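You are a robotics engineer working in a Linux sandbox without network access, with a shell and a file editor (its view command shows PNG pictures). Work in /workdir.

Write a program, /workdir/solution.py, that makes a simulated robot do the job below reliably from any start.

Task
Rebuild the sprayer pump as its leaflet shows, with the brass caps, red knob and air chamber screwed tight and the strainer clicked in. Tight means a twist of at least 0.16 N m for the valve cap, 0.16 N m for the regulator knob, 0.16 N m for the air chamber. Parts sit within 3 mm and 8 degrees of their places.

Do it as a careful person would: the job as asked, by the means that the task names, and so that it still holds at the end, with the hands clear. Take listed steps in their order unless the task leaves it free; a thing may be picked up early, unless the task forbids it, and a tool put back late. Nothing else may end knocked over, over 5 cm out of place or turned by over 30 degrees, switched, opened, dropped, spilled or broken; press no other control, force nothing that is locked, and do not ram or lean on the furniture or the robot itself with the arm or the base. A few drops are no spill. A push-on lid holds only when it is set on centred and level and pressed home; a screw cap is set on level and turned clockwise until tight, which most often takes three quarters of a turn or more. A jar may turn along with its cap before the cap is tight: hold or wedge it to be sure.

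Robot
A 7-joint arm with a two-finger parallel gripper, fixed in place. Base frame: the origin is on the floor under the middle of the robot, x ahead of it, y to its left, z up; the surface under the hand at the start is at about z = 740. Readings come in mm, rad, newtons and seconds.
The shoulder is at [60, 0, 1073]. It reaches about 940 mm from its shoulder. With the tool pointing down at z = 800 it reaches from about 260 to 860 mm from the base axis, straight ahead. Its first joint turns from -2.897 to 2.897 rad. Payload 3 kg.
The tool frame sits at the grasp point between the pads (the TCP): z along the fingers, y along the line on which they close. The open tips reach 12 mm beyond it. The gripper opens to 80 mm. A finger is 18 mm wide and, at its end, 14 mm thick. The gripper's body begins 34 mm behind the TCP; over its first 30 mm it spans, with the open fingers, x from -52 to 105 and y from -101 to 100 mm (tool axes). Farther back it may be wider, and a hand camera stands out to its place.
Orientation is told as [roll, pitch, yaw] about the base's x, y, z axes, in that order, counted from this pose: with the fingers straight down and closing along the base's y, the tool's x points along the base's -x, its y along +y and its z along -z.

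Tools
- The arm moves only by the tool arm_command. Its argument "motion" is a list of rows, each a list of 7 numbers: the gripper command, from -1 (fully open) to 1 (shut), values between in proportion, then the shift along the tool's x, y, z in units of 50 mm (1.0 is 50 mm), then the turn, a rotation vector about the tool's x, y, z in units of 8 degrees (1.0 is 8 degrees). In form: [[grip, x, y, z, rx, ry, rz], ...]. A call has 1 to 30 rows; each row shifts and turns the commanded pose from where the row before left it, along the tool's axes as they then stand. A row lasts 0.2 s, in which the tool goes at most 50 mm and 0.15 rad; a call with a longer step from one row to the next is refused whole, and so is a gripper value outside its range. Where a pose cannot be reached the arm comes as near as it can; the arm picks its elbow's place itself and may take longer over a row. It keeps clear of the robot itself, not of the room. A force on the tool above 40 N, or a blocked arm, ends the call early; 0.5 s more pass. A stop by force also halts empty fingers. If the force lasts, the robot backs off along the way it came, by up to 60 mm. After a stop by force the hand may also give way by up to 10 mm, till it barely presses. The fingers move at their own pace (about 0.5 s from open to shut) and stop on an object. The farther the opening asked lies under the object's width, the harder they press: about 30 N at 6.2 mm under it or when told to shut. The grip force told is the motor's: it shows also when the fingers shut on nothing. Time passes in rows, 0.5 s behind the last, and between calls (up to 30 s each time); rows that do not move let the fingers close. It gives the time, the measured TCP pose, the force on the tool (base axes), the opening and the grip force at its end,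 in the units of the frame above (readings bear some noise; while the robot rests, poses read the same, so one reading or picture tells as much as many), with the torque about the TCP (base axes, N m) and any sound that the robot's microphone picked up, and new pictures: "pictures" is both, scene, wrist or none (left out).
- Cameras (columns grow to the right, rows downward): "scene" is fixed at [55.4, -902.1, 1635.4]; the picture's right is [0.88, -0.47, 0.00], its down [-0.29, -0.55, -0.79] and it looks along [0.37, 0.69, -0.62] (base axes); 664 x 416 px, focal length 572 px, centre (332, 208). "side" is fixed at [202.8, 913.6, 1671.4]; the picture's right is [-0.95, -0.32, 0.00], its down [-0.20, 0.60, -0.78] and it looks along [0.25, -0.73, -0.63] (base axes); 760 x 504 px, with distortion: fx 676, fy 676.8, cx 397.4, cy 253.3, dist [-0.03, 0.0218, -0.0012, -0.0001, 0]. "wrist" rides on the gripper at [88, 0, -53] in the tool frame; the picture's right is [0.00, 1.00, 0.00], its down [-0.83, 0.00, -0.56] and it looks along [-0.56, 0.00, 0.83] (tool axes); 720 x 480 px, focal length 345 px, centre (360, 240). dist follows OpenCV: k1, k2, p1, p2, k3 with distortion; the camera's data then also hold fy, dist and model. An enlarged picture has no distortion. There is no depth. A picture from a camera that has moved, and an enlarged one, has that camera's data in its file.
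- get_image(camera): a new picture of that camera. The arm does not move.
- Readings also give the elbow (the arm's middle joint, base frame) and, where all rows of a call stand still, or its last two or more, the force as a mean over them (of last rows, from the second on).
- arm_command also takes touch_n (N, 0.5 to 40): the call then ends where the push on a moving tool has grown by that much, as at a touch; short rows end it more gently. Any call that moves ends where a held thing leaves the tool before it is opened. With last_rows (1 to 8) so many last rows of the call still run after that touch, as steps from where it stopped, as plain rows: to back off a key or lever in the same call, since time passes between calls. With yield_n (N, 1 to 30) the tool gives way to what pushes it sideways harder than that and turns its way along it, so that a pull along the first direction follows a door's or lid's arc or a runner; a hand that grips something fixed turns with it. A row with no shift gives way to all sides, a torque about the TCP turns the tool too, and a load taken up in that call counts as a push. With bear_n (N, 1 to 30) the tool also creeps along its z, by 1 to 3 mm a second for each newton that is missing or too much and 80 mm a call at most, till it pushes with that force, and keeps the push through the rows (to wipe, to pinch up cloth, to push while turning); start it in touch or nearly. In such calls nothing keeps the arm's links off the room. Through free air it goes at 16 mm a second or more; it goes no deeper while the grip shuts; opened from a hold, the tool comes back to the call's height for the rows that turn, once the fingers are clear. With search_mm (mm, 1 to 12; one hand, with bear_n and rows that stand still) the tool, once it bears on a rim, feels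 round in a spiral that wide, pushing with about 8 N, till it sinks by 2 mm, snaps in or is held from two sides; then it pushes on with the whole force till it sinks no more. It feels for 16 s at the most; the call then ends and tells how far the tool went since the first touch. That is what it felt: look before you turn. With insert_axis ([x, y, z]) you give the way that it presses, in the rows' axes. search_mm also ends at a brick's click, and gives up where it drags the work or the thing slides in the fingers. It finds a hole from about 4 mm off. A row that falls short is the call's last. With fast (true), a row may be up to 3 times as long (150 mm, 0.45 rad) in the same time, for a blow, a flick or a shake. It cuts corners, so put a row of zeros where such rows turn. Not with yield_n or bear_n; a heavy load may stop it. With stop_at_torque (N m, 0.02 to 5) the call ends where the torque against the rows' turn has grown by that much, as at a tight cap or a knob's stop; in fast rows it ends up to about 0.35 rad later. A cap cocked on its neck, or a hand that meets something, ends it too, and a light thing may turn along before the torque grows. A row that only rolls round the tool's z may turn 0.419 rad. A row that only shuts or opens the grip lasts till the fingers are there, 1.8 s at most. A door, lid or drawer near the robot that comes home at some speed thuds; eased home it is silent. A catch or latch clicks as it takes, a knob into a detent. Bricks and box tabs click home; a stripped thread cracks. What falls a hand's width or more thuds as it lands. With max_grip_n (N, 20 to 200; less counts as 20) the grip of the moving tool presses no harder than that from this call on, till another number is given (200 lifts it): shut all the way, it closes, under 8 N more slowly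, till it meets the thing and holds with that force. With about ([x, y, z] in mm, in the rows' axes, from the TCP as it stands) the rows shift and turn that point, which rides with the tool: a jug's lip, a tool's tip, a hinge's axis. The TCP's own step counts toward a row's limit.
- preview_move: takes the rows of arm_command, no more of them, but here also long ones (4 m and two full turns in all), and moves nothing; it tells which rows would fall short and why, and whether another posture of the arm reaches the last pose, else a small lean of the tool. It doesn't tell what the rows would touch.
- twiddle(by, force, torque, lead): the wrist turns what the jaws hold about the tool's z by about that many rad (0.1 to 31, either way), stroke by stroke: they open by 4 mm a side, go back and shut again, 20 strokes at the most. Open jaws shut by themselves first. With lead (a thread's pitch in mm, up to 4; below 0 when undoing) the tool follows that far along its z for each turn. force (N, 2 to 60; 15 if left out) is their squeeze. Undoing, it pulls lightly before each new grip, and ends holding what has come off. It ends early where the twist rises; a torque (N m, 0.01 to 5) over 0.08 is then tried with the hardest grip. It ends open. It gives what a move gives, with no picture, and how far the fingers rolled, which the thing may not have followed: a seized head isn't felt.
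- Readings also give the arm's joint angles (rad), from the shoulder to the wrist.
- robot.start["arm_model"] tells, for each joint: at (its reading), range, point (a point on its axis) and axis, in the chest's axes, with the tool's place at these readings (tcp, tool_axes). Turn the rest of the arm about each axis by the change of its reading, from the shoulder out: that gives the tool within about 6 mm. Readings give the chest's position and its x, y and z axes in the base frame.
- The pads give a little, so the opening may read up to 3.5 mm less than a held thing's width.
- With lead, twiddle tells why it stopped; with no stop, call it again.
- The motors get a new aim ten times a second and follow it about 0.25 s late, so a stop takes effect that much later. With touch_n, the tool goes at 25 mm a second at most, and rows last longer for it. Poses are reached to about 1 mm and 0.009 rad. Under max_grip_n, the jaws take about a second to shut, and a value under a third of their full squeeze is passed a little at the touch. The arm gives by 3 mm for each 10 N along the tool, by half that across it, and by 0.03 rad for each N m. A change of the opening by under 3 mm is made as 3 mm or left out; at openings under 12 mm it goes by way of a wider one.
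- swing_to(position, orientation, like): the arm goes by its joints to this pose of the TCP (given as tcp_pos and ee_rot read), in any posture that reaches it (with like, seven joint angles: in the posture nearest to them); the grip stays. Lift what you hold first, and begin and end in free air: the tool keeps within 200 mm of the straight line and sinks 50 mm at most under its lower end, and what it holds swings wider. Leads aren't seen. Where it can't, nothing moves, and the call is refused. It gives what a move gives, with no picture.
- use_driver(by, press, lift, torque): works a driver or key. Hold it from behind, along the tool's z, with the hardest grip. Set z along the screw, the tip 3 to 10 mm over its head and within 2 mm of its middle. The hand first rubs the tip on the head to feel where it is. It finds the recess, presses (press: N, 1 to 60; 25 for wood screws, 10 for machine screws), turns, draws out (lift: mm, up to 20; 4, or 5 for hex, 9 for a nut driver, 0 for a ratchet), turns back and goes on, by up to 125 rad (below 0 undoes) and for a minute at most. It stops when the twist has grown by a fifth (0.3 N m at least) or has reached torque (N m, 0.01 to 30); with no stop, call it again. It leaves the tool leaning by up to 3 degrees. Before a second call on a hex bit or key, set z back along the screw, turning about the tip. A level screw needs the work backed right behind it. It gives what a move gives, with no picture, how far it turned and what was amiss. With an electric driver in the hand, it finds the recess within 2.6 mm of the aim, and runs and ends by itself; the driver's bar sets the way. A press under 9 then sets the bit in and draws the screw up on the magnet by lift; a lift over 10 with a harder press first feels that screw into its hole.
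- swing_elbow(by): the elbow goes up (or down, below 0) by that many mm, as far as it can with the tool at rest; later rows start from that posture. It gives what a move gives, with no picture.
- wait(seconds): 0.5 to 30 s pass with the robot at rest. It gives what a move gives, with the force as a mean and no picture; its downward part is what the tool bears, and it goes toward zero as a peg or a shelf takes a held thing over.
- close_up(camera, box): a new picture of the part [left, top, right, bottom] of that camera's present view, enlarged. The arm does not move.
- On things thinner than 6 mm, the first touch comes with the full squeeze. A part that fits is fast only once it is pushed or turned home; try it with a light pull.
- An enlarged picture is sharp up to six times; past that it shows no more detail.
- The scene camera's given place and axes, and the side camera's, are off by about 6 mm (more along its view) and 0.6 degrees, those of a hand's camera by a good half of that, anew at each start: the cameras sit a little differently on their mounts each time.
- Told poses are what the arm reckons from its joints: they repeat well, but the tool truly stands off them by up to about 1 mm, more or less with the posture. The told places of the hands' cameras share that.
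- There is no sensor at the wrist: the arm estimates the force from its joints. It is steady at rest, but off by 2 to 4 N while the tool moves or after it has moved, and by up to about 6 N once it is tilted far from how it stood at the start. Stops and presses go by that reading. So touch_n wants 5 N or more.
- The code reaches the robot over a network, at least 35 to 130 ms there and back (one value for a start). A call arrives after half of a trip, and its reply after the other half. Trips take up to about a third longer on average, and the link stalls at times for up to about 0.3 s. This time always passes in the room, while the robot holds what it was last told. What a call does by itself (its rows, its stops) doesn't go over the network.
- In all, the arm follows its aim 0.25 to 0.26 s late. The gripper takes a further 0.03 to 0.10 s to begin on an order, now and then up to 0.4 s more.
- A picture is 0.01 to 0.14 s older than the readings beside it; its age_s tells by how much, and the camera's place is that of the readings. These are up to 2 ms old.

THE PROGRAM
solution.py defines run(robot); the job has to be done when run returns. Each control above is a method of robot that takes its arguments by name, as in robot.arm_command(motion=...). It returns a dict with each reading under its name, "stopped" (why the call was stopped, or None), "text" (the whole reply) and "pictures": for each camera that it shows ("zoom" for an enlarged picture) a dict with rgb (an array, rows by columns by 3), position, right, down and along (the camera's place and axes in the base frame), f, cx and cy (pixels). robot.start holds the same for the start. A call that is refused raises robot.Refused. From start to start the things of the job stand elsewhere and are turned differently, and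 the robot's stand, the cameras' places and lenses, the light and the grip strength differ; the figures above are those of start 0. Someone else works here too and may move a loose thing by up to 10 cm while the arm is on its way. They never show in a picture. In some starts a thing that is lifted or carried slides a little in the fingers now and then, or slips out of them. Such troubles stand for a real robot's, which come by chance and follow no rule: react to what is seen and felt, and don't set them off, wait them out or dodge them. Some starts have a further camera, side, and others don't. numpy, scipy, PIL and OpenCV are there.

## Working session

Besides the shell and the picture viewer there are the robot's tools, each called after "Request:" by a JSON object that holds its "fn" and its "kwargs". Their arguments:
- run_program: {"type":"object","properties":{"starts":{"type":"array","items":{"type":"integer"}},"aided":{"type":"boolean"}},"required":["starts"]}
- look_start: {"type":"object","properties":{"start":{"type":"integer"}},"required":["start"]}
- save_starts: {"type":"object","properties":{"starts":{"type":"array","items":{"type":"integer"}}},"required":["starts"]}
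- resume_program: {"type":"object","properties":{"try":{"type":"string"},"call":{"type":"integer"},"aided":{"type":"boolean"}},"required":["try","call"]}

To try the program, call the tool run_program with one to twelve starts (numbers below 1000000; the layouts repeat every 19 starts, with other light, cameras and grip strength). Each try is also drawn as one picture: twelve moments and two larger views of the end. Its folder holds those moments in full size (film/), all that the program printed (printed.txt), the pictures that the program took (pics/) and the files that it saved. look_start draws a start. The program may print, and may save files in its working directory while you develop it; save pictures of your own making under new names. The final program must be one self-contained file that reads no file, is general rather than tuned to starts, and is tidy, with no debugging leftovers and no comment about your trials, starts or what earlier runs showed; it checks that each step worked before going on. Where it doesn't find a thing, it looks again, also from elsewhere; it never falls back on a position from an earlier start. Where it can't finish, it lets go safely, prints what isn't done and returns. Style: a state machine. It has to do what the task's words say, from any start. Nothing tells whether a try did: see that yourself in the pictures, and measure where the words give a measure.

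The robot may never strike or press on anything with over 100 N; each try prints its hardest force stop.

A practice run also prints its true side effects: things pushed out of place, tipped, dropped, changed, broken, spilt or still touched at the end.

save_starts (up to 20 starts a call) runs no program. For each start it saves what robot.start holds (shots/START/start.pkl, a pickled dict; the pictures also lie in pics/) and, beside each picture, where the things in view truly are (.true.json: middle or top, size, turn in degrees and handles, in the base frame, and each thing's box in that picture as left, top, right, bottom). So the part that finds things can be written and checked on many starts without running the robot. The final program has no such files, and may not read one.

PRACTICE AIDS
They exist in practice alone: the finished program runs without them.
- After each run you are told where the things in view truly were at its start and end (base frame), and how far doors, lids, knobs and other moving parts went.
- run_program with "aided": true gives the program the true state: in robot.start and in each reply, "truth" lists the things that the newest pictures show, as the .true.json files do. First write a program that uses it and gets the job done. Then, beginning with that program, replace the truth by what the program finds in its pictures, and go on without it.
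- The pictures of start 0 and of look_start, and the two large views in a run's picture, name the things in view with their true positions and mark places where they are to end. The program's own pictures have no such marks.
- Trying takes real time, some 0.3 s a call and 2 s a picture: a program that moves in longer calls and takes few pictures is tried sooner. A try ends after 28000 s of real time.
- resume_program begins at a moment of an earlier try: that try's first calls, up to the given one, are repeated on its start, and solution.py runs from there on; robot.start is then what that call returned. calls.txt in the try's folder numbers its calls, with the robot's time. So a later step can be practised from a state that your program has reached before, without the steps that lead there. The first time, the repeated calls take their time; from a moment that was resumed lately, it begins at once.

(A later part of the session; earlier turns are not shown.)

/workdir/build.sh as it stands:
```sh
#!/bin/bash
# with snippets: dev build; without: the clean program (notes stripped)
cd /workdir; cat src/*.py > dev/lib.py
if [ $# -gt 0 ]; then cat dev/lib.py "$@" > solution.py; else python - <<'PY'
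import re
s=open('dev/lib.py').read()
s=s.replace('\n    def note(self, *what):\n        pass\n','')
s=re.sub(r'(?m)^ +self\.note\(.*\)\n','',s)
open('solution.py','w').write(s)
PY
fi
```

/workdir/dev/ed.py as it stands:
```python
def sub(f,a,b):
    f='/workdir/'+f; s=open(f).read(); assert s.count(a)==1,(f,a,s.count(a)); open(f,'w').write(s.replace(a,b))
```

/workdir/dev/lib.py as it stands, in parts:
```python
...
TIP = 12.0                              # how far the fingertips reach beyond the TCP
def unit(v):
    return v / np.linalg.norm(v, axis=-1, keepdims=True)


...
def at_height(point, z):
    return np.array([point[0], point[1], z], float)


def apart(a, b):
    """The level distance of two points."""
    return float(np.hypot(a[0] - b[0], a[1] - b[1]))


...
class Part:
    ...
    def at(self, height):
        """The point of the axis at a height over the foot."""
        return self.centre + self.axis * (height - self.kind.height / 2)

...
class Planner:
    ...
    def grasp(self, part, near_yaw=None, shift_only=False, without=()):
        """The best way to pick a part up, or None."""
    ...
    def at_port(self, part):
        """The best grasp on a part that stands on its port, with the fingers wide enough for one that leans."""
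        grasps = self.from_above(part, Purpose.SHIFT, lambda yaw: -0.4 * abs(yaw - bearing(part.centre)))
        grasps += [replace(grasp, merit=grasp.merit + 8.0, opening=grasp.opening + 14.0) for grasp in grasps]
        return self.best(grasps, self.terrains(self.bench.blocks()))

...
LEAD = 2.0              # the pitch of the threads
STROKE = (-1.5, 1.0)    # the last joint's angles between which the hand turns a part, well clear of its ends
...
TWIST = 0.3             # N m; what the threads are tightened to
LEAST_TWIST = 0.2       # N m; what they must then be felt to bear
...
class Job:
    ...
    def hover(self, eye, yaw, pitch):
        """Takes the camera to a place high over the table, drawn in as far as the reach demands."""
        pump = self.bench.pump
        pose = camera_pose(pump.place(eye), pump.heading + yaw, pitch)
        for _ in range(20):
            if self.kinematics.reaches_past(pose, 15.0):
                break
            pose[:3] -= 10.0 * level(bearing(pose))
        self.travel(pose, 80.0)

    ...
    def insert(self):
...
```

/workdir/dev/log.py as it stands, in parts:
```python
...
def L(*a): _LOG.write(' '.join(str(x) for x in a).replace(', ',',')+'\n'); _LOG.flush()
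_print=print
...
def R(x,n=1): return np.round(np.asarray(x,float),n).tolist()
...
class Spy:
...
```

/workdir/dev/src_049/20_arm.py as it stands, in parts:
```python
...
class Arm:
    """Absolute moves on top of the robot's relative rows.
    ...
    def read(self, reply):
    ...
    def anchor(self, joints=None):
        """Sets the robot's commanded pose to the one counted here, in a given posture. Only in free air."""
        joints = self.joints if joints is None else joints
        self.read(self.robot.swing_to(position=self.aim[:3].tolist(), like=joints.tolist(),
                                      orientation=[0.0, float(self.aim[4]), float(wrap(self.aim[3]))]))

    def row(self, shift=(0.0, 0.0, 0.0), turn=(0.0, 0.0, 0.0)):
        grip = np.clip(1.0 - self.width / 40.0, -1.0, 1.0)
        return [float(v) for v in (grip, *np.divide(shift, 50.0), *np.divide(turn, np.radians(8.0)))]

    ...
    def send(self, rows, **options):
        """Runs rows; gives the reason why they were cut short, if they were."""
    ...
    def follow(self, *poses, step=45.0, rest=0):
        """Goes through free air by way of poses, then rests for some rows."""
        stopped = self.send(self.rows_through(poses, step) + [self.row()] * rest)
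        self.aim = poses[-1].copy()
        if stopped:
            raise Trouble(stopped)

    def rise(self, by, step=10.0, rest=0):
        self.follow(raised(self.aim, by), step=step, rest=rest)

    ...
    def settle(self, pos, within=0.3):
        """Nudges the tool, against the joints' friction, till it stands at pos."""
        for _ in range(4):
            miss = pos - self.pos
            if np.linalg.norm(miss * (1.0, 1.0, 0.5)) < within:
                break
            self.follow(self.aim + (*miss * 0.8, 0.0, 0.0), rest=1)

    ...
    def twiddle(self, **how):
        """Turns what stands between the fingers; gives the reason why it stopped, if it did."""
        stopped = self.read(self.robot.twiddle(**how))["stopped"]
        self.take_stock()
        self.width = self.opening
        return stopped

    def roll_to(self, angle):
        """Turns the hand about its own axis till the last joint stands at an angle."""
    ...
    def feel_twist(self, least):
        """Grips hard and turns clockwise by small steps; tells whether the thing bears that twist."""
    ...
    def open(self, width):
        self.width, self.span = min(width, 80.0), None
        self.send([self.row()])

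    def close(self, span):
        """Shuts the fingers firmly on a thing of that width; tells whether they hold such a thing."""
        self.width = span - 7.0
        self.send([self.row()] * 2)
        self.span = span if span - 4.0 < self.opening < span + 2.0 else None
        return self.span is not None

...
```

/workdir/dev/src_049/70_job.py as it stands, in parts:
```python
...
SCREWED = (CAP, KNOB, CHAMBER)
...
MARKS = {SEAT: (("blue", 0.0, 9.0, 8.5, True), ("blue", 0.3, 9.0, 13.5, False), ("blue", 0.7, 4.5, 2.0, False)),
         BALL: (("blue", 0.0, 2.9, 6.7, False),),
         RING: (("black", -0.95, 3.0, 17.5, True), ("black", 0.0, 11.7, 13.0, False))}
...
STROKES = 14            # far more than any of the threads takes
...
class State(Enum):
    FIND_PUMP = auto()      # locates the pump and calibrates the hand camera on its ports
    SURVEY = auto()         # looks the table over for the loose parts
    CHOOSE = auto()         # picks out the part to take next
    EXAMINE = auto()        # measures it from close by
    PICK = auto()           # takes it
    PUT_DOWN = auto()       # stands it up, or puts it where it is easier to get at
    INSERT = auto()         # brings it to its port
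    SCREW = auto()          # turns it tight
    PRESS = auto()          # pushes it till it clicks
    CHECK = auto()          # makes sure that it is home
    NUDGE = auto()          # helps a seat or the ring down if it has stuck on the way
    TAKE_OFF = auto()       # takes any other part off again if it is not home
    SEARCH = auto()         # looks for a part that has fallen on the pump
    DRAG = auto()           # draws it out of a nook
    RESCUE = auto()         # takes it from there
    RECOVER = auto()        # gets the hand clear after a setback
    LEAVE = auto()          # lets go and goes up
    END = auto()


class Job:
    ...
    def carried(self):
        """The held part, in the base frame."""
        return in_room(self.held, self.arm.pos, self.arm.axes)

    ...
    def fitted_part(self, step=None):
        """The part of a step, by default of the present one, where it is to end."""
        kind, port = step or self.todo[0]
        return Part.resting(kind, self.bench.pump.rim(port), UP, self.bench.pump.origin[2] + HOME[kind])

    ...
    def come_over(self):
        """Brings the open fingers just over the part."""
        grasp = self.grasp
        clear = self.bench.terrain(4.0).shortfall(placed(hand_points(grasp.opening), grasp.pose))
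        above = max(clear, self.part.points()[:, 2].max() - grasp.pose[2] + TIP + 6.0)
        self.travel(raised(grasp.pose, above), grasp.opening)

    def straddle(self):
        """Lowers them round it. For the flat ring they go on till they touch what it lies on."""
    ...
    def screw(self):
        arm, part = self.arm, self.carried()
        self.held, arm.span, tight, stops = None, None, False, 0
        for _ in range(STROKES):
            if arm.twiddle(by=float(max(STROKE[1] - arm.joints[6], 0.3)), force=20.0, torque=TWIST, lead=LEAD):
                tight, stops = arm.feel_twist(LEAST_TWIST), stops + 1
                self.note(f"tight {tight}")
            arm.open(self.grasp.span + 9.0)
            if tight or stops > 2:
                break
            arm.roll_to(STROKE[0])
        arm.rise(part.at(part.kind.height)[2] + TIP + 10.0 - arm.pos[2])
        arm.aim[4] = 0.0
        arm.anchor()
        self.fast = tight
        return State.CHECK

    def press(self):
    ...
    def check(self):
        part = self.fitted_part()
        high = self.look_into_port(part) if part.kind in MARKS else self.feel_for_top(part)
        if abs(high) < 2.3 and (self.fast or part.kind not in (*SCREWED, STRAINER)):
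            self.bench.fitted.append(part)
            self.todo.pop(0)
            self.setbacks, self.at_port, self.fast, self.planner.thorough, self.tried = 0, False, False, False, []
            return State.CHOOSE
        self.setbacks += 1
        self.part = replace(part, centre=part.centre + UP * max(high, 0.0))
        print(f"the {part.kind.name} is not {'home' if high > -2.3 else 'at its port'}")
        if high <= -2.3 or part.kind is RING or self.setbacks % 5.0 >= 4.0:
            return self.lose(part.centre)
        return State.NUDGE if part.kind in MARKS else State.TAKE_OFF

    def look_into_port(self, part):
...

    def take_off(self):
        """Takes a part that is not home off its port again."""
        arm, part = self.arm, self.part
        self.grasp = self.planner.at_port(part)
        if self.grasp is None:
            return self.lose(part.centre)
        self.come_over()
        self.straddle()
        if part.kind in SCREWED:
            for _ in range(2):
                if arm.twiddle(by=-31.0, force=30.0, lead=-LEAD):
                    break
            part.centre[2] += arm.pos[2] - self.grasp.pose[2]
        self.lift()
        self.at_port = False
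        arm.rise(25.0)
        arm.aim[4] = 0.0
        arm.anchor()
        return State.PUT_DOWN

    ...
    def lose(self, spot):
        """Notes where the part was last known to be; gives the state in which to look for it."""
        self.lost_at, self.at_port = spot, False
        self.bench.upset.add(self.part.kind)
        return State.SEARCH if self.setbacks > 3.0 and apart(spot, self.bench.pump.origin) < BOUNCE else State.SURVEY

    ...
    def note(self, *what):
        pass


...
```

View /workdir/dev/m.png

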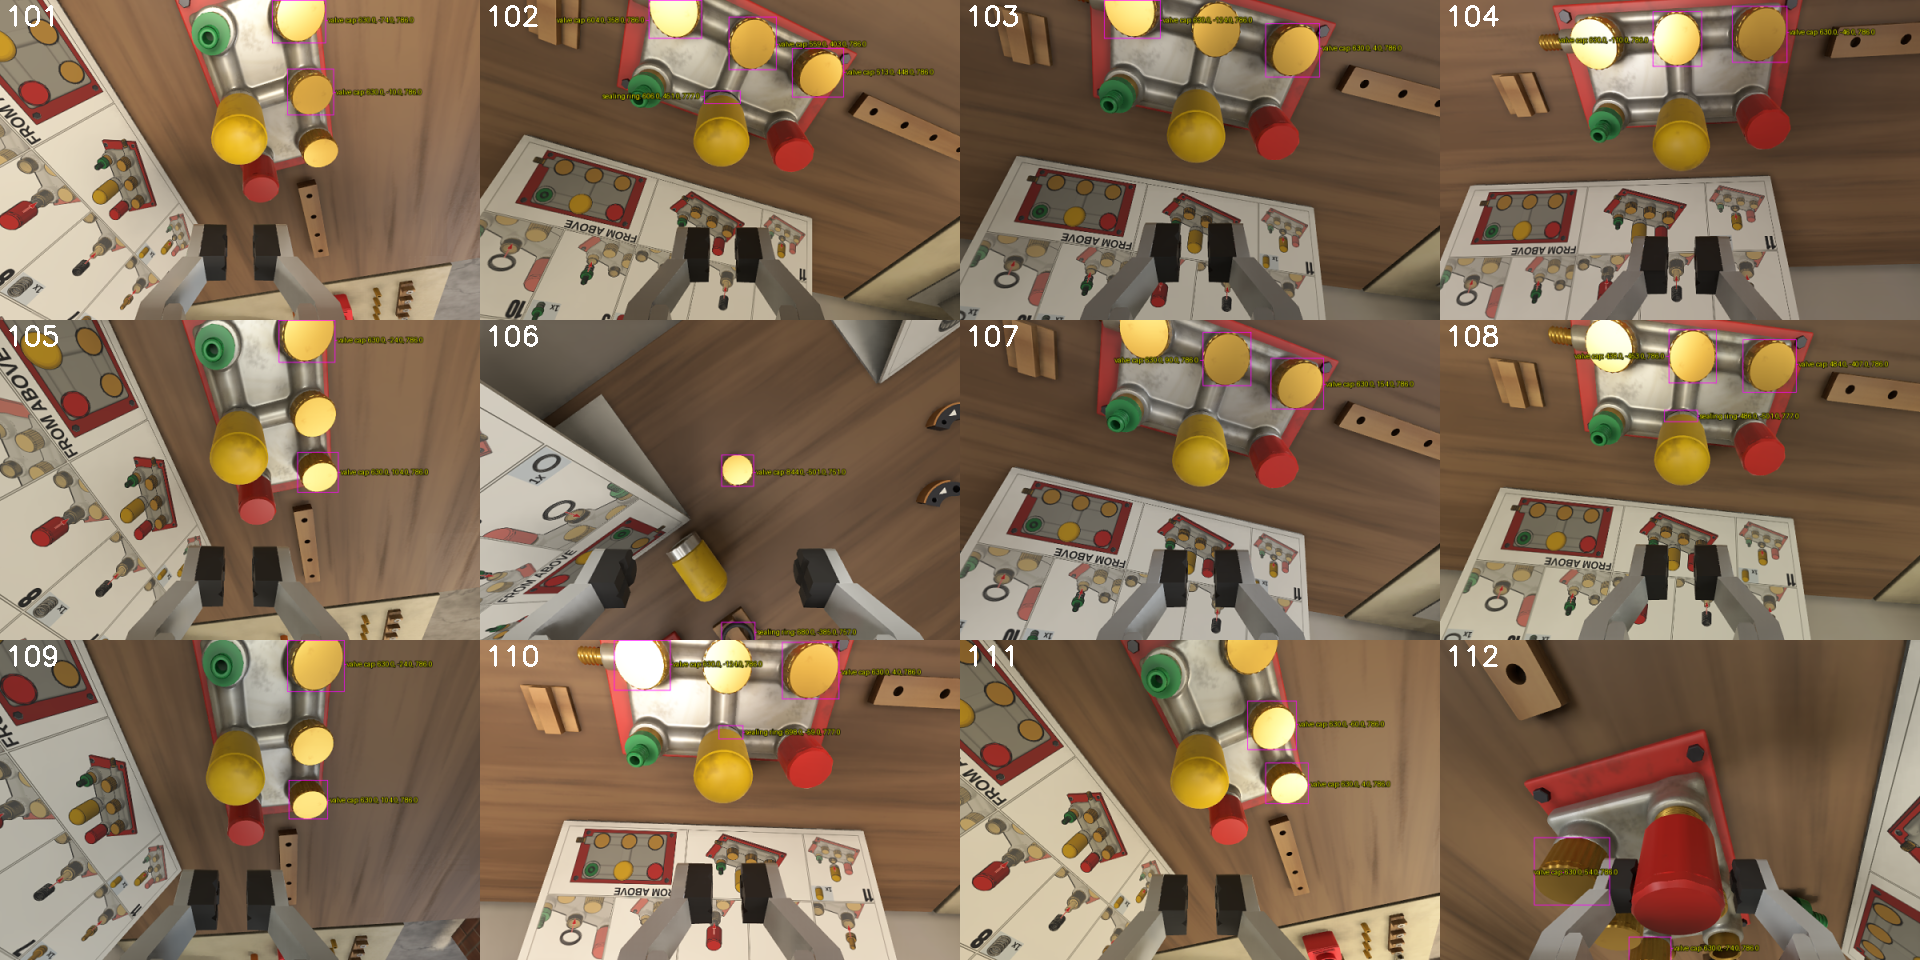

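```bash
cd /workdir && cat dev/ed.py && python - <<'EOF'
import sys; sys.path.insert(0,'dev')
from ed import sub
sub('src/20_arm.py','''    def close(self, span):
''','''    def let_go(self, width):
        """Opens the fingers round a thing that is fixed; tells whether they came off it cleanly.

        A pad that sticks to it draws the hand aside. It is peeled off with a pull and a small clockwise turn.
        """
        middle, aim = self.pos, self.aim
        self.open(width)
        clean = apart(self.pos, middle) < 2.0
        for pull in (4.0, 7.0, 7.0, 7.0):
            if apart(self.pos, middle) >= 2.0:
                away = unit(at_height(middle - self.pos, 0.0)) * pull
                self.open(width + 2.0 * pull - 4.0)
                self.follow(aim + (*away, 0.0, 0.0), aim + (*away, -0.1, 0.0), aim + (*away, -0.2, 0.0), rest=1)
                self.follow(aim, rest=1)
        return clean

    def close(self, span):
''')
EOF
cat > dev/res2.py <<'EOF'
# resume snippet: repeats the last stroke on the knob with a trace
def run(robot):
    spy=Spy(robot)
    arm=Arm(spy)
    try:
        st=arm.twiddle(by=float(max(STROKE[1] - arm.joints[6], 0.3)), force=20.0, torque=TWIST, lead=LEAD)
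        home=arm.aim.copy()
        for i in range(26):
            p=arm.pos.copy(); n=spy.n
            arm.width=0.0; arm.send([arm.row()]*3)
            ok=arm.let_go(46.0)
            L(f'yaw {arm.aim[3]:.3f} clean {ok} calls {spy.n-n} off {apart(p,arm.pos):.1f} F{R(arm.force,0)}')
            if apart(p,arm.pos)>2: break
            arm.aim=home+(0,0,0,(0,0,-0.02,-0.02,0.02,-0.04,0.04,-0.06,-0.08)[i] if i<9 else -0.04*(i-6),0); arm.anchor()
        L('tight',arm.feel_twist(LEAST_TWIST),arm.let_go(46.0)); arm.rise(40.0)
    except Exception as e: _print(e, arm.reply['text'][:900])
EOF
./build.sh dev/log.py dev/res2.py
```

```text
def sub(f,a,b):
    f='/workdir/'+f; s=open(f).read(); assert s.count(a)==1,(f,a,s.count(a)); open(f,'w').write(s.replace(a,b))
```

Request:
{"fn": "resume_program", "kwargs": {"try": "049_start112", "call": 708}}

```text
start 112: the program ran to its end; ended at 1431 s after 89 calls; force stops 0; side effects: none; picture: runs/057_start112/film.png
truly, at the start (base frame, mm): valve seat middle [536.0, 213.0, 744.0], turned 10.0 degrees; valve ball middle [779.0, 206.0, 748.0], turned 66.0 degrees; valve seat middle [565.0, -114.0, 744.0], turned -72.0 degrees; valve ball middle [563.0, 284.0, 748.0], turned 114.0 degrees; valve seat middle [709.0, 223.0, 744.0], turned -167.0 degrees; valve ball middle [569.0, -208.0, 748.0], turned 158.0 degrees; valve seat middle [532.0, -14.0, 744.0], turned 84.0 degrees; valve ball middle [826.0, 362.0, 748.0], turned 98.0 degrees; valve cage middle [642.0, 375.0, 751.0], turned 38.0 degrees; valve cage middle [776.0, 92.0, 751.0], turned -4.0 degrees; valve cage middle [428.0, 55.0, 751.0], turned -47.0 degrees; regulator plunger middle [755.0, -155.0, 754.0], turned -29.0 degrees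; regulator spring middle [733.0, 287.0, 751.0], turned 95.0 degrees; sealing ring middle [680.0, -185.0, 757.0], turned -90.0 degrees; valve cap middle [785.0, -354.0, 751.0], turned -75.0 degrees; valve cap middle [572.0, -353.0, 751.0], turned -93.0 degrees
truly, at the end (base frame, mm): sealing ring middle [680.0, -185.0, 757.0], turned -90.0 degrees; valve cap middle [630.0, -74.0, 786.0], turned -74.0 degrees; valve cap middle [630.0, 54.0, 786.0], turned -91.0 degrees; valve cap middle [630.0, -10.0, 786.0], turned 170.0 degrees; regulator knob middle [698.0, 62.0, 802.0], turned 1.0 degrees; air chamber middle [490.0, -392.0, 762.0], turned 88.0 degrees; inlet strainer middle [772.0, -94.0, 756.0], turned 148.0 degrees; sprayer pump leaflet middle [924.0, -10.0, 873.0], turned -90.0 degrees
```

```bash
cd /workdir && cat runs/057_start112/log.txt | cut -c1-100; sed -n 2,12p runs/057_start112/trace.txt | cut -c1-125
```

```text
  #1 twiddle the twist at the wrist rose to the torque asked for {'fingers rolled': 1.484}
yaw -0.145 clean False calls 5 off 0.3 F[-1.0,0.0,-0.0]
yaw -0.145 clean True calls 2 off 0.2 F[-1.0,-1.0,-1.0]
yaw -0.145 clean False calls 5 off 0.4 F[-2.0,0.0,-1.0]
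yaw -0.165 clean True calls 2 off 0.1 F[-2.0,1.0,-1.0]
yaw -0.165 clean True calls 2 off 0.0 F[-2.0,1.0,-1.0]
yaw -0.125 clean True calls 2 off 0.3 F[-0.0,-0.0,1.0]
yaw -0.185 clean True calls 2 off 0.1 F[-1.0,-1.0,-0.0]
yaw -0.105 clean True calls 2 off 0.5 F[-3.0,-1.0,-1.0]
yaw -0.205 clean True calls 2 off 0.4 F[0.0,-0.0,-0.0]
yaw -0.225 clean True calls 2 off 0.1 F[-2.0,-0.0,-1.0]
yaw -0.265 clean True calls 2 off 0.3 F[-1.0,-1.0,-1.0]
yaw -0.305 clean True calls 2 off 0.1 F[-1.0,0.0,0.0]
yaw -0.345 clean True calls 2 off 0.3 F[-1.0,0.0,1.0]
yaw -0.385 clean True calls 2 off 0.2 F[-2.0,-1.0,0.0]
yaw -0.425 clean True calls 2 off 0.2 F[-2.0,-2.0,1.0]
yaw -0.465 clean True calls 2 off 0.1 F[-2.0,-1.0,-1.0]
yaw -0.505 clean True calls 2 off 0.1 F[-2.0,-1.0,-0.0]
yaw -0.545 clean True calls 2 off 0.1 F[-2.0,0.0,0.0]
yaw -0.585 clean True calls 2 off 0.1 F[-1.0,-0.0,-0.0]
yaw -0.625 clean True calls 2 off 0.1 F[-1.0,-0.0,-0.0]
yaw -0.665 clean True calls 2 off 0.1 F[-1.0,-1.0,-0.0]
yaw -0.705 clean True calls 2 off 0.1 F[-1.0,-2.0,0.0]
yaw -0.745 clean True calls 2 off 0.0 F[-1.0,-0.0,0.0]
yaw -0.785 clean True calls 2 off 0.2 F[-1.0,-1.0,0.0]
yaw -0.825 clean True calls 2 off 0.0 F[-0.0,-0.0,1.0]
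yaw -0.865 clean True calls 2 off 0.3 F[-0.0,-0.0,-1.0]
tight True True
2 1324.4 arm_command [] [697.9,62.1,811.0] [0.0,0.002,-0.145] o37.0 g24.8 F[-1.0,0.0,0.2] T[0.03,-0.28,0.08] j[0.12,0.65,-0.0
3 1325.4 arm_command [] [698.3,66.0,811.1] [-0.002,0.0,-0.141] o44.5 g0.0 F[2.3,6.2,-2.0] T[-0.13,-0.13,0.13] j[0.13,0.65,-0.
4 1326.6 arm_command [] [698.6,67.9,810.9] [-0.005,0.0,-0.141] o48.4 g0.2 F[2.1,4.6,-2.4] T[-0.02,-0.09,0.11] j[0.13,0.65,-0.
5 1328.0 arm_command [] [701.5,65.5,811.1] [0.0,0.0,-0.305] o45.9 g0.1 F[15.6,13.7,-5.8] T[-0.16,0.01,0.9] j[0.16,0.66,-0.06,
6 1329.1 arm_command [] [697.6,62.0,811.2] [0.0,0.002,-0.143] o49.6 g0.0 F[-1.0,0.2,-0.5] T[0.02,-0.2,-0.05] j[0.12,0.65,-0.0
7 1330.0 swing_to ['position','like','orientation'] [697.8,62.0,811.3] [0.0,0.002,-0.145] o49.6 g0.0 F[-1.2,0.0,-0.6] T[0.05,
8 1331.4 arm_command [] [697.8,62.2,811.3] [0.0,0.002,-0.145] o37.0 g24.1 F[-1.2,0.3,-0.3] T[0.06,-0.24,-0.04] j[0.12,0.65,-0
9 1332.7 arm_command [] [697.8,62.2,811.2] [0.0,0.002,-0.145] o45.9 g0.1 F[-0.7,-0.3,-1.3] T[0.11,-0.05,0.04] j[0.12,0.65,-0.
10 1333.4 swing_to ['position','like','orientation'] [697.8,62.2,811.3] [0.0,0.002,-0.145] o45.9 g0.0 F[-0.8,-0.2,-1.3] T[0.1
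11 1334.8 arm_command [] [697.8,62.2,811.3] [0.0,0.002,-0.145] o36.7 g25.1 F[-0.9,-0.3,-0.8] T[0.12,-0.09,0.05] j[0.12,0.65,-
12 1335.8 arm_command [] [698.4,66.3,811.1] [-0.002,0.0,-0.141] o45.1 g0.1 F[2.9,6.9,-2.8] T[-0.08,0.04,-0.03] j[0.13,0.65,-0
```

```bash
cd /workdir && python - <<'EOF'
import sys; sys.path.insert(0,'dev')
from ed import sub
sub('src/20_arm.py','''        for pull in (4.0, 7.0, 7.0, 7.0):
            if apart(self.pos, middle) >= 2.0:
                away = unit(at_height(middle - self.pos, 0.0)) * pull
                self.open(width + 2.0 * pull - 4.0)
                self.follow(aim + (*away, 0.0, 0.0), aim + (*away, -0.1, 0.0), aim + (*away, -0.2, 0.0), rest=1)
                self.follow(aim, rest=1)
''','''        for turn in (-0.06, -0.12, -0.2, -0.2):
            if apart(self.pos, middle) >= 2.0:
                away = 7.0 * unit(at_height(middle - self.pos, 0.0))
                self.open(width + 10.0)
                self.follow(*(aim + (*away, turn * share, 0.0) for share in (0.0, 0.5, 1.0)), rest=1)
                self.follow(aim, rest=1)
''')
s=open('dev/res2.py').read()
s=s.replace("range(26)","range(20)").replace("(0,0,-0.02,-0.02,0.02,-0.04,0.04,-0.06,-0.08)[i] if i<9 else -0.04*(i-6)","(0,0,-0.004,-0.008,0.003)[i%5]")
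open('dev/res2.py','w').write(s)
EOF
./build.sh dev/log.py dev/res2.py
```

```text
(no output)
```

Request:
{"fn": "resume_program", "kwargs": {"try": "049_start112", "call": 708}}

```text
start 112: the program ran to its end; ended at 1401 s after 71 calls; force stops 0; side effects: none; picture: runs/058_start112/film.png
truly, at the start (base frame, mm): valve seat middle [536.0, 213.0, 744.0], turned 10.0 degrees; valve ball middle [779.0, 206.0, 748.0], turned 66.0 degrees; valve seat middle [565.0, -114.0, 744.0], turned -72.0 degrees; valve ball middle [563.0, 284.0, 748.0], turned 114.0 degrees; valve seat middle [709.0, 223.0, 744.0], turned -167.0 degrees; valve ball middle [569.0, -208.0, 748.0], turned 158.0 degrees; valve seat middle [532.0, -14.0, 744.0], turned 84.0 degrees; valve ball middle [826.0, 362.0, 748.0], turned 98.0 degrees; valve cage middle [642.0, 375.0, 751.0], turned 38.0 degrees; valve cage middle [776.0, 92.0, 751.0], turned -4.0 degrees; valve cage middle [428.0, 55.0, 751.0], turned -47.0 degrees; regulator plunger middle [755.0, -155.0, 754.0], turned -29.0 degrees; regulator spring middle [733.0, 287.0, 751.0], turned 95.0 degrees; sealing ring middle [680.0, -185.0, 757.0], turned -90.0 degrees; valve cap middle [785.0, -354.0, 751.0], turned -75.0 degrees; valve cap middle [572.0, -353.0, 751.0], turned -93.0 degrees
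truly, at the end (base frame, mm): sealing ring middle [680.0, -185.0, 757.0], turned -90.0 degrees; valve cap middle [630.0, -74.0, 786.0], turned -74.0 degrees; valve cap middle [630.0, 54.0, 786.0], turned -91.0 degrees; valve cap middle [630.0, -10.0, 786.0], turned 170.0 degrees; regulator knob middle [698.0, 62.0, 802.0], turned 2.0 degrees; air chamber middle [490.0, -392.0, 762.0], turned 88.0 degrees; inlet strainer middle [772.0, -94.0, 756.0], turned 148.0 degrees; sprayer pump leaflet middle [924.0, -10.0, 873.0], turned -90.0 degrees
```

```bash
cd /workdir && grep -v "clean True" runs/058_start112/log.txt | cut -c1-100; grep -c True runs/058_start112/log.txt; sed -n 2,14p runs/058_start112/trace.txt | cut -c1-115
```

```text
  #1 twiddle the twist at the wrist rose to the torque asked for {'fingers rolled': 1.484}
yaw -0.145 clean False calls 8 off 0.3 F[0.0,-0.0,-1.0]
tight True True
20
2 1324.4 arm_command [] [697.9,62.1,811.0] [0.0,0.002,-0.145] o37.0 g24.8 F[-1.0,0.0,0.2] T[0.03,-0.28,0.08] j[0.12
3 1325.4 arm_command [] [698.3,66.0,811.1] [-0.002,0.0,-0.141] o44.5 g0.0 F[2.3,6.2,-2.0] T[-0.13,-0.13,0.13] j[0.1
4 1326.8 arm_command [] [698.9,70.4,810.9] [-0.003,0.0,-0.138] o53.5 g0.2 F[4.6,9.0,-2.6] T[0.01,-0.04,0.15] j[0.14
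5 1328.2 arm_command [] [698.7,68.6,811.1] [0.0,0.0,-0.157] o50.4 g0.1 F[10.3,23.0,-4.1] T[0.01,-0.06,1.1] j[0.13,0
6 1329.1 arm_command [] [698.9,69.8,811.2] [-0.002,0.0,-0.138] o52.4 g0.1 F[7.3,15.0,-2.0] T[-0.11,0.07,0.0] j[0.13
7 1330.0 arm_command [] [698.9,69.8,811.2] [0.0,-0.002,-0.138] o52.4 g0.0 F[7.1,14.9,-2.0] T[-0.08,0.06,0.03] j[0.1
8 1331.6 arm_command [] [696.8,55.0,811.2] [0.0,-0.004,-0.263] o55.7 g0.0 F[-0.4,-0.5,-0.2] T[0.09,-0.16,0.06] j[0.
9 1332.5 arm_command [] [697.6,62.2,811.2] [0.0,-0.004,-0.145] o55.7 g0.0 F[0.1,-0.4,-1.4] T[0.0,-0.06,0.09] j[0.13
10 1333.3 swing_to ['position','like','orientation'] [697.7,62.1,811.2] [0.0,-0.004,-0.147] o55.7 g0.1 F[0.2,-0.8,-
11 1334.7 arm_command [] [697.8,62.1,811.3] [0.004,0.004,-0.147] o37.5 g24.8 F[-0.5,0.2,-0.7] T[-0.01,-0.15,0.1] j[
12 1335.7 arm_command [] [697.8,62.1,811.4] [0.004,0.004,-0.147] o46.5 g0.1 F[-0.7,-0.3,-0.8] T[0.01,-0.16,0.11] j[
13 1336.5 swing_to ['position','like','orientation'] [697.8,62.1,811.4] [0.004,0.004,-0.147] o46.5 g0.1 F[-0.8,-0.3
14 1337.8 arm_command [] [697.8,62.1,811.3] [0.004,0.004,-0.147] o37.5 g24.9 F[-0.8,0.0,-0.9] T[-0.01,-0.15,0.1] j[
```

```bash
cd /workdir && python - <<'EOF'
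import sys; sys.path.insert(0,'dev')
from ed import sub
sub('src/20_arm.py','''        for turn in (-0.06, -0.12, -0.2, -0.2):
''','''        for _ in range(4):
''')
sub('src/20_arm.py','''(*away, turn * share, 0.0) for share in (0.0, 0.5, 1.0))''','''(*away, turn, 0.0) for turn in (0.0, -0.1, -0.2))''')
EOF
grep -n "twiddle" runs/0[34]*/log.txt | grep -v "rose to the torque\|None" | cut -c1-230 | head -20; grep -c "is not home" runs/0[34]*/log.txt | grep -v ":0"; grep -h "is not home" runs/0[34]*/log.txt | cut -d' ' -f3- | sort | uniq -c
```

```text
runs/030_start31/log.txt:58:668s #430 cap twiddle z796.6 o55.4 F[0.0,1.0,0.0]
runs/030_start31/log.txt:60:700s #431 cap twiddle z796.7 o56.0 F[-1.0,-1.0,0.0]
runs/030_start31/log.txt:70:838s #485 cap twiddle z795.2 o55.1 F[1.0,-0.0,0.0]
runs/030_start31/log.txt:72:864s #486 cap twiddle z795.2 o55.1 F[-1.0,0.0,1.0]
runs/030_start31/log.txt:81:1008s #545 cap twiddle z795.8 o55.4 F[-0.0,-0.0,-1.0]
runs/030_start31/log.txt:83:1045s #546 cap twiddle z796.2 o56.0 F[1.0,-2.0,1.0]
runs/030_start31/log.txt:100:1277s #663 knob twiddle z814.3 o58.0 F[-1.0,0.0,1.0]
runs/030_start31/log.txt:102:1323s #664 knob twiddle z813.4 o58.0 F[0.0,0.0,1.0]
runs/030_start31/log.txt:126:1578s #810 chamber twiddle z830.9 o67.0 F[-1.0,0.0,1.0]
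runs/030_start31/log.txt:128:1603s #811 chamber twiddle z830.7 o66.4 F[-1.0,-1.0,0.0]
runs/030_start32/log.txt:58:689s #421 cap twiddle z793.2 o55.3 F[1.0,-1.0,-1.0]
runs/030_start32/log.txt:60:729s #422 cap twiddle z793.3 o55.2 F[-1.0,-2.0,0.0]
runs/030_start32/log.txt:67:839s #458 cap twiddle z794.1 o55.6 F[1.0,-2.0,0.0]
runs/030_start32/log.txt:69:864s #459 cap twiddle z794.1 o56.2 F[-1.0,-1.0,-2.0]
runs/030_start32/log.txt:76:974s #494 cap twiddle z793.2 o55.7 F[-1.0,-2.0,-0.0]
runs/030_start32/log.txt:78:1000s #495 cap twiddle z793.5 o55.8 F[-1.0,-0.0,-1.0]
runs/030_start32/log.txt:95:1264s #616 knob twiddle z812.2 o57.8 F[-1.0,-2.0,-1.0]
runs/030_start32/log.txt:97:1313s #617 knob twiddle z810.6 o57.8 F[0.0,-1.0,-1.0]
runs/030_start32/log.txt:124:1638s #784 chamber twiddle z831.4 o67.0 F[-1.0,-2.0,-1.0]
runs/030_start32/log.txt:126:1664s #785 chamber twiddle z831.1 o67.3 F[1.0,-2.0,-2.0]
runs/031_start57/log.txt:2
runs/032_start59/log.txt:1
runs/032_start60/log.txt:1
runs/032_start62/log.txt:1
runs/032_start68/log.txt:11
runs/032_start69/log.txt:1
runs/036_start77/log.txt:6
runs/041_start95/log.txt:1
runs/042_start97/log.txt:1
runs/043_start96/log.txt:2
runs/048_start96/log.txt:1
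      7 the regulator knob is not home
     14 the sealing ring is not home
      2 the valve cap is not home
      5 the valve seat is not home
```

```bash
cd /workdir && grep -B7 -A8 "cap is not home" runs/03*/log.txt | cut -c10-200 | cut -c1-170; grep -h "twiddle" runs/03[1-9]*/log.txt runs/04*/log.txt | sed 's/^ *#[0-9]* //; s/{.*//' | cut -c1-90 | sort | uniq -c
```

```text
start59/log.txt-849s #501 cap touch 0.5 z809.6 o0.0 F[-1.0,-1.0,2.0]
start59/log.txt-864s #511 cap pre SHIFT at[819.0,-386.0,751.0] m0.90 y-2.4 p0.6 fit[0.6,0.2] 0.98 sh1.00 co1.00 truthNone
start59/log.txt-875s #519 cap down o36.3 fit[-0.5,0.4] 0.99 sh0.94 co1.00 truthNone
start59/log.txt-889s #529 cap pre FIT at[605.0,-240.0,751.0] m0.91 y-0.4 p0.0 fit[-0.0,0.3] 0.97 sh1.00 co1.00 truthNone
start59/log.txt-  #539 arm_command stopped in row 9: the held thing left the tool; the commanded pose is now the measured one {}
start59/log.txt-!! 539 insert: the part has slipped out of the fingers
start59/log.txt-917s #546 cap touch 5.1 z814.2 o0.0 F[-4.0,0.0,4.0]
start59/log.txt:!! 548 the valve cap is not home
start59/log.txt-  #556 twiddle it has come off its thread and is still held {'fingers rolled': -8.395}
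start59/log.txt-979s #563 cap down o36.3 fit[1.2,2.5] 1.00 sh0.92 co0.81 truthNone
start59/log.txt-991s #573 cap pre FIT at[529.0,-90.0,751.0] m0.90 y0.1 p0.0 fit[-0.1,-0.1] 0.95 sh1.00 co1.00 truthNone
start59/log.txt-1003s #584 cap over o35.9 fit[0.0,0.3] 1.00 sh0.54 co1.00 truthNone
start59/log.txt-1013s #592 cap in high 0.0 z798.3 o35.9 F[2.0,-1.0,3.0]
start59/log.txt-  #594 twiddle None {'fingers rolled': 0.716}
start59/log.txt-  #596 twiddle None {'fingers rolled': 2.182}
start59/log.txt-  #598 twiddle None {'fingers rolled': 2.199}

start60/log.txt-967s #550 chamber down o43.0 fit[0.1,0.1] 0.91 sh0.85 co0.75 truthNone
start60/log.txt-981s #560 cap pre SHIFT at[857.0,-309.0,751.0] m0.93 y-2.2 p0.9 fit[0.3,0.1] 0.95 sh1.00 co1.00 truth[0.5,0.5,0.4]
start60/log.txt-992s #568 cap down o35.5 fit[-1.1,-0.9] 0.28 sh0.94 co0.85 truth([-9.8,0.3,7.3],0)
start60/log.txt-1007s #579 cap pre FIT at[530.0,-141.0,751.0] m0.90 y0.1 p0.0 fit[-0.1,0.2] 0.93 sh1.00 co1.00 truth[-0.1,-0.1,0.4]
start60/log.txt-  #585 arm_command stopped in row 7: the held thing left the tool; the commanded pose is now the measured one {}
start60/log.txt-!! 585 insert: the part has slipped out of the fingers
start60/log.txt-1030s #592 cap touch 5.3 z813.9 o0.0 F[1.0,-0.0,3.0]
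start60/log.txt:!! 594 the valve cap is not home
start60/log.txt-  #601 twiddle it has come off its thread and is still held {'fingers rolled': -7.365}
start60/log.txt-1091s #608 cap down o36.3 fit[0.5,0.7] 0.16 sh0.92 co0.75 truth([-0.4,-0.4,4.7],1)
start60/log.txt-1103s #618 cap pre FIT at[530.0,-91.0,751.0] m0.90 y0.1 p0.0 fit[-0.2,-0.1] 0.92 sh1.00 co1.00 truth[-0.1,0.2,0.4]
start60/log.txt-1114s #628 cap over o36.4 fit[-0.1,-0.1] 1.00 sh0.54 co1.00 truth([0.6,0.8,-0.4],0)
start60/log.txt-1124s #636 cap in high -0.1 z797.7 o36.4 F[0.0,0.0,3.0]
start60/log.txt-  #638 twiddle None {'fingers rolled': 0.75}
start60/log.txt-  #640 twiddle None {'fingers rolled': 2.164}
start60/log.txt-  #642 twiddle None {'fingers rolled': 2.199}
   1493 twiddle None 
      3 twiddle it has come off its thread and is still held 
      2 twiddle the force on the tool passed its limit at 40 N (the readings are from after the st
    155 twiddle the twist at the wrist rose to the torque asked for 
```

```bash
cd /workdir && python - <<'EOF'
import sys,re; sys.path.insert(0,'dev')
from ed import sub
s=open('src/20_arm.py').read()
a=s.index('        middle, aim = self.pos, self.aim\n'); b=s.index('    def close(self, span):')
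s=s[:a]+'''        for peels in range(4):
            pos, opening, aim = self.pos, self.opening, self.aim
            self.open(width)
            if apart(self.pos, pos) < 2.0:
                return not peels
            away = 7.0 * np.sign(width - opening) * unit(at_height(pos - self.pos, 0.0))
            self.open(width + 10.0)
            self.follow(*(aim + (*away, turn, 0.0) for turn in (0.0, -0.1, -0.2)), rest=1)
            self.follow(aim, rest=1)
        return False

'''+s[b:]
open('src/20_arm.py','w').write(s)
sub('src/70_job.py','''        arm, part = self.arm, self.carried()
        self.held, arm.span, tight, stops = None, None, False, 0
        for _ in range(STROKES):
            if arm.twiddle(by=float(max(STROKE[1] - arm.joints[6], 0.3)), force=20.0, torque=TWIST, lead=LEAD):
                tight, stops = arm.feel_twist(LEAST_TWIST), stops + 1
                self.note(f"tight {tight}")
            arm.open(self.grasp.span + 9.0)
            if tight or stops > 2:
                break
            arm.roll_to(STROKE[0])
        arm.rise(part.at(part.kind.height)[2] + TIP + 10.0 - arm.pos[2])
        arm.aim[4] = 0.0
        arm.anchor()
        self.fast = tight
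        return State.CHECK
''','''        arm, part = self.arm, self.fitted_part()
        self.held, arm.span, self.fast, stops = None, None, False, 0
        for _ in range(STROKES):
            if arm.twiddle(by=float(max(STROKE[1] - arm.joints[6], 0.3)), force=20.0, torque=TWIST, lead=LEAD):
                self.fast, stops = arm.feel_twist(LEAST_TWIST), stops + 1
                self.note(f"tight {self.fast}")
            self.fast &= arm.let_go(self.grasp.span + 9.0)      # peeling a pad off may have loosened it
            if self.fast or stops > 2:
                break
            arm.roll_to(STROKE[0])
        arm.rise(part.at(part.kind.height)[2] + TIP + 16.0 - arm.pos[2])
        arm.aim[4] = 0.0
        arm.anchor()
        return State.CHECK
''')
sub('src/70_job.py','''        return State.NUDGE if part.kind in MARKS else State.TAKE_OFF
''','''        return State.NUDGE if part.kind in MARKS else State.REGRIP
''')
sub('src/70_job.py','''    TAKE_OFF = auto()       # takes any other part off again if it is not home
''','''    REGRIP = auto()         # puts the fingers round any other part that is not home
    TAKE_OFF = auto()       # takes it off again
''')
sub('src/70_job.py','''    def take_off(self):
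        """Takes a part that is not home off its port again."""
        arm, part = self.arm, self.part
        self.grasp = self.planner.at_port(part)
        if self.grasp is None:
            return self.lose(part.centre)
        self.come_over()
        self.straddle()
        if part.kind in SCREWED:
''','''    def regrip(self):
        """A part that is well down its thread is turned on; any other is taken off."""
        part = self.part
        self.grasp = self.planner.at_port(part)
        if self.grasp is None:
            return self.lose(part.centre)
        self.come_over()
        self.straddle()
        threaded = part.kind in SCREWED and part.bottom < self.fitted_part().bottom + 3.5
        return State.SCREW if threaded and self.setbacks < 6.0 else State.TAKE_OFF

    def take_off(self):
        arm, part = self.arm, self.part
        if part.kind in SCREWED:
''')
EOF
./build.sh dev/log.py dev/res2.py; grep -n "self.fast" src/70_job.py
```

```text
77:        self.fast = False                   # whether it has been felt to be tight, or heard to click
429:        self.held, arm.span, self.fast, stops = None, None, False, 0
432:                self.fast, stops = arm.feel_twist(LEAST_TWIST), stops + 1
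433:                self.note(f"tight {self.fast}")
434:            self.fast &= arm.let_go(self.grasp.span + 9.0)      # peeling a pad off may have loosened it
435:            if self.fast or stops > 2:
449:        self.fast = "snap" in arm.heard
450:        if not self.fast:
458:        if abs(high) < 2.3 and (self.fast or part.kind not in (*SCREWED, STRAINER)):
461:            self.setbacks, self.at_port, self.fast, self.planner.thorough, self.tried = 0, False, False, False, []
```

Request:
{"fn": "resume_program", "kwargs": {"try": "049_start112", "call": 708}}

```text
start 112: the program ran to its end; ended at 1412 s after 82 calls; force stops 0; side effects: none; picture: runs/059_start112/film.png
truly, at the start (base frame, mm): valve seat middle [536.0, 213.0, 744.0], turned 10.0 degrees; valve ball middle [779.0, 206.0, 748.0], turned 66.0 degrees; valve seat middle [565.0, -114.0, 744.0], turned -72.0 degrees; valve ball middle [563.0, 284.0, 748.0], turned 114.0 degrees; valve seat middle [709.0, 223.0, 744.0], turned -167.0 degrees; valve ball middle [569.0, -208.0, 748.0], turned 158.0 degrees; valve seat middle [532.0, -14.0, 744.0], turned 84.0 degrees; valve ball middle [826.0, 362.0, 748.0], turned 98.0 degrees; valve cage middle [642.0, 375.0, 751.0], turned 38.0 degrees; valve cage middle [776.0, 92.0, 751.0], turned -4.0 degrees; valve cage middle [428.0, 55.0, 751.0], turned -47.0 degrees; regulator plunger middle [755.0, -155.0, 754.0], turned -29.0 degrees; regulator spring middle [733.0, 287.0, 751.0], turned 95.0 degrees; sealing ring middle [680.0, -185.0, 757.0], turned -90.0 degrees; valve cap middle [785.0, -354.0, 751.0], turned -75.0 degrees; valve cap middle [572.0, -353.0, 751.0], turned -93.0 degrees
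truly, at the end (base frame, mm): sealing ring middle [680.0, -185.0, 757.0], turned -90.0 degrees; valve cap middle [630.0, -74.0, 786.0], turned -74.0 degrees; valve cap middle [630.0, 54.0, 786.0], turned -91.0 degrees; valve cap middle [630.0, -10.0, 786.0], turned 170.0 degrees; regulator knob middle [698.0, 62.0, 802.0], turned 1.0 degrees; air chamber middle [490.0, -392.0, 762.0], turned 88.0 degrees; inlet strainer middle [772.0, -94.0, 756.0], turned 148.0 degrees; sprayer pump leaflet middle [924.0, -10.0, 873.0], turned -90.0 degrees
```

```bash
cd /workdir && grep -v "clean True" runs/059_start112/log.txt | cut -c1-100; grep -c True runs/059_start112/log.txt; for s in 101 103 105 106; do echo $s; awk 'NR>1 && $2-p>9 && $4!="twiddle" {printf "%s:%.0f:%s ",$1,$2-p,$4} {p=$2}' runs/049_start$s/calls.txt; echo; done
```

```text
  #1 twiddle the twist at the wrist rose to the torque asked for {'fingers rolled': 1.484}
yaw -0.145 clean False calls 6 off 0.1 F[-1.0,-0.0,-1.0]
yaw -0.145 clean False calls 6 off 0.6 F[0.0,-1.0,0.0]
yaw -0.149 clean False calls 6 off 0.2 F[-0.0,-2.0,-1.0]
yaw -0.142 clean False calls 6 off 0.1 F[-1.0,-1.0,0.0]
tight True True
17
101
32:9:arm_command 224:11:arm_command 
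103
618:11:arm_command 623:11:arm_command 
105

106
32:14:arm_command 374:18:arm_command 
```

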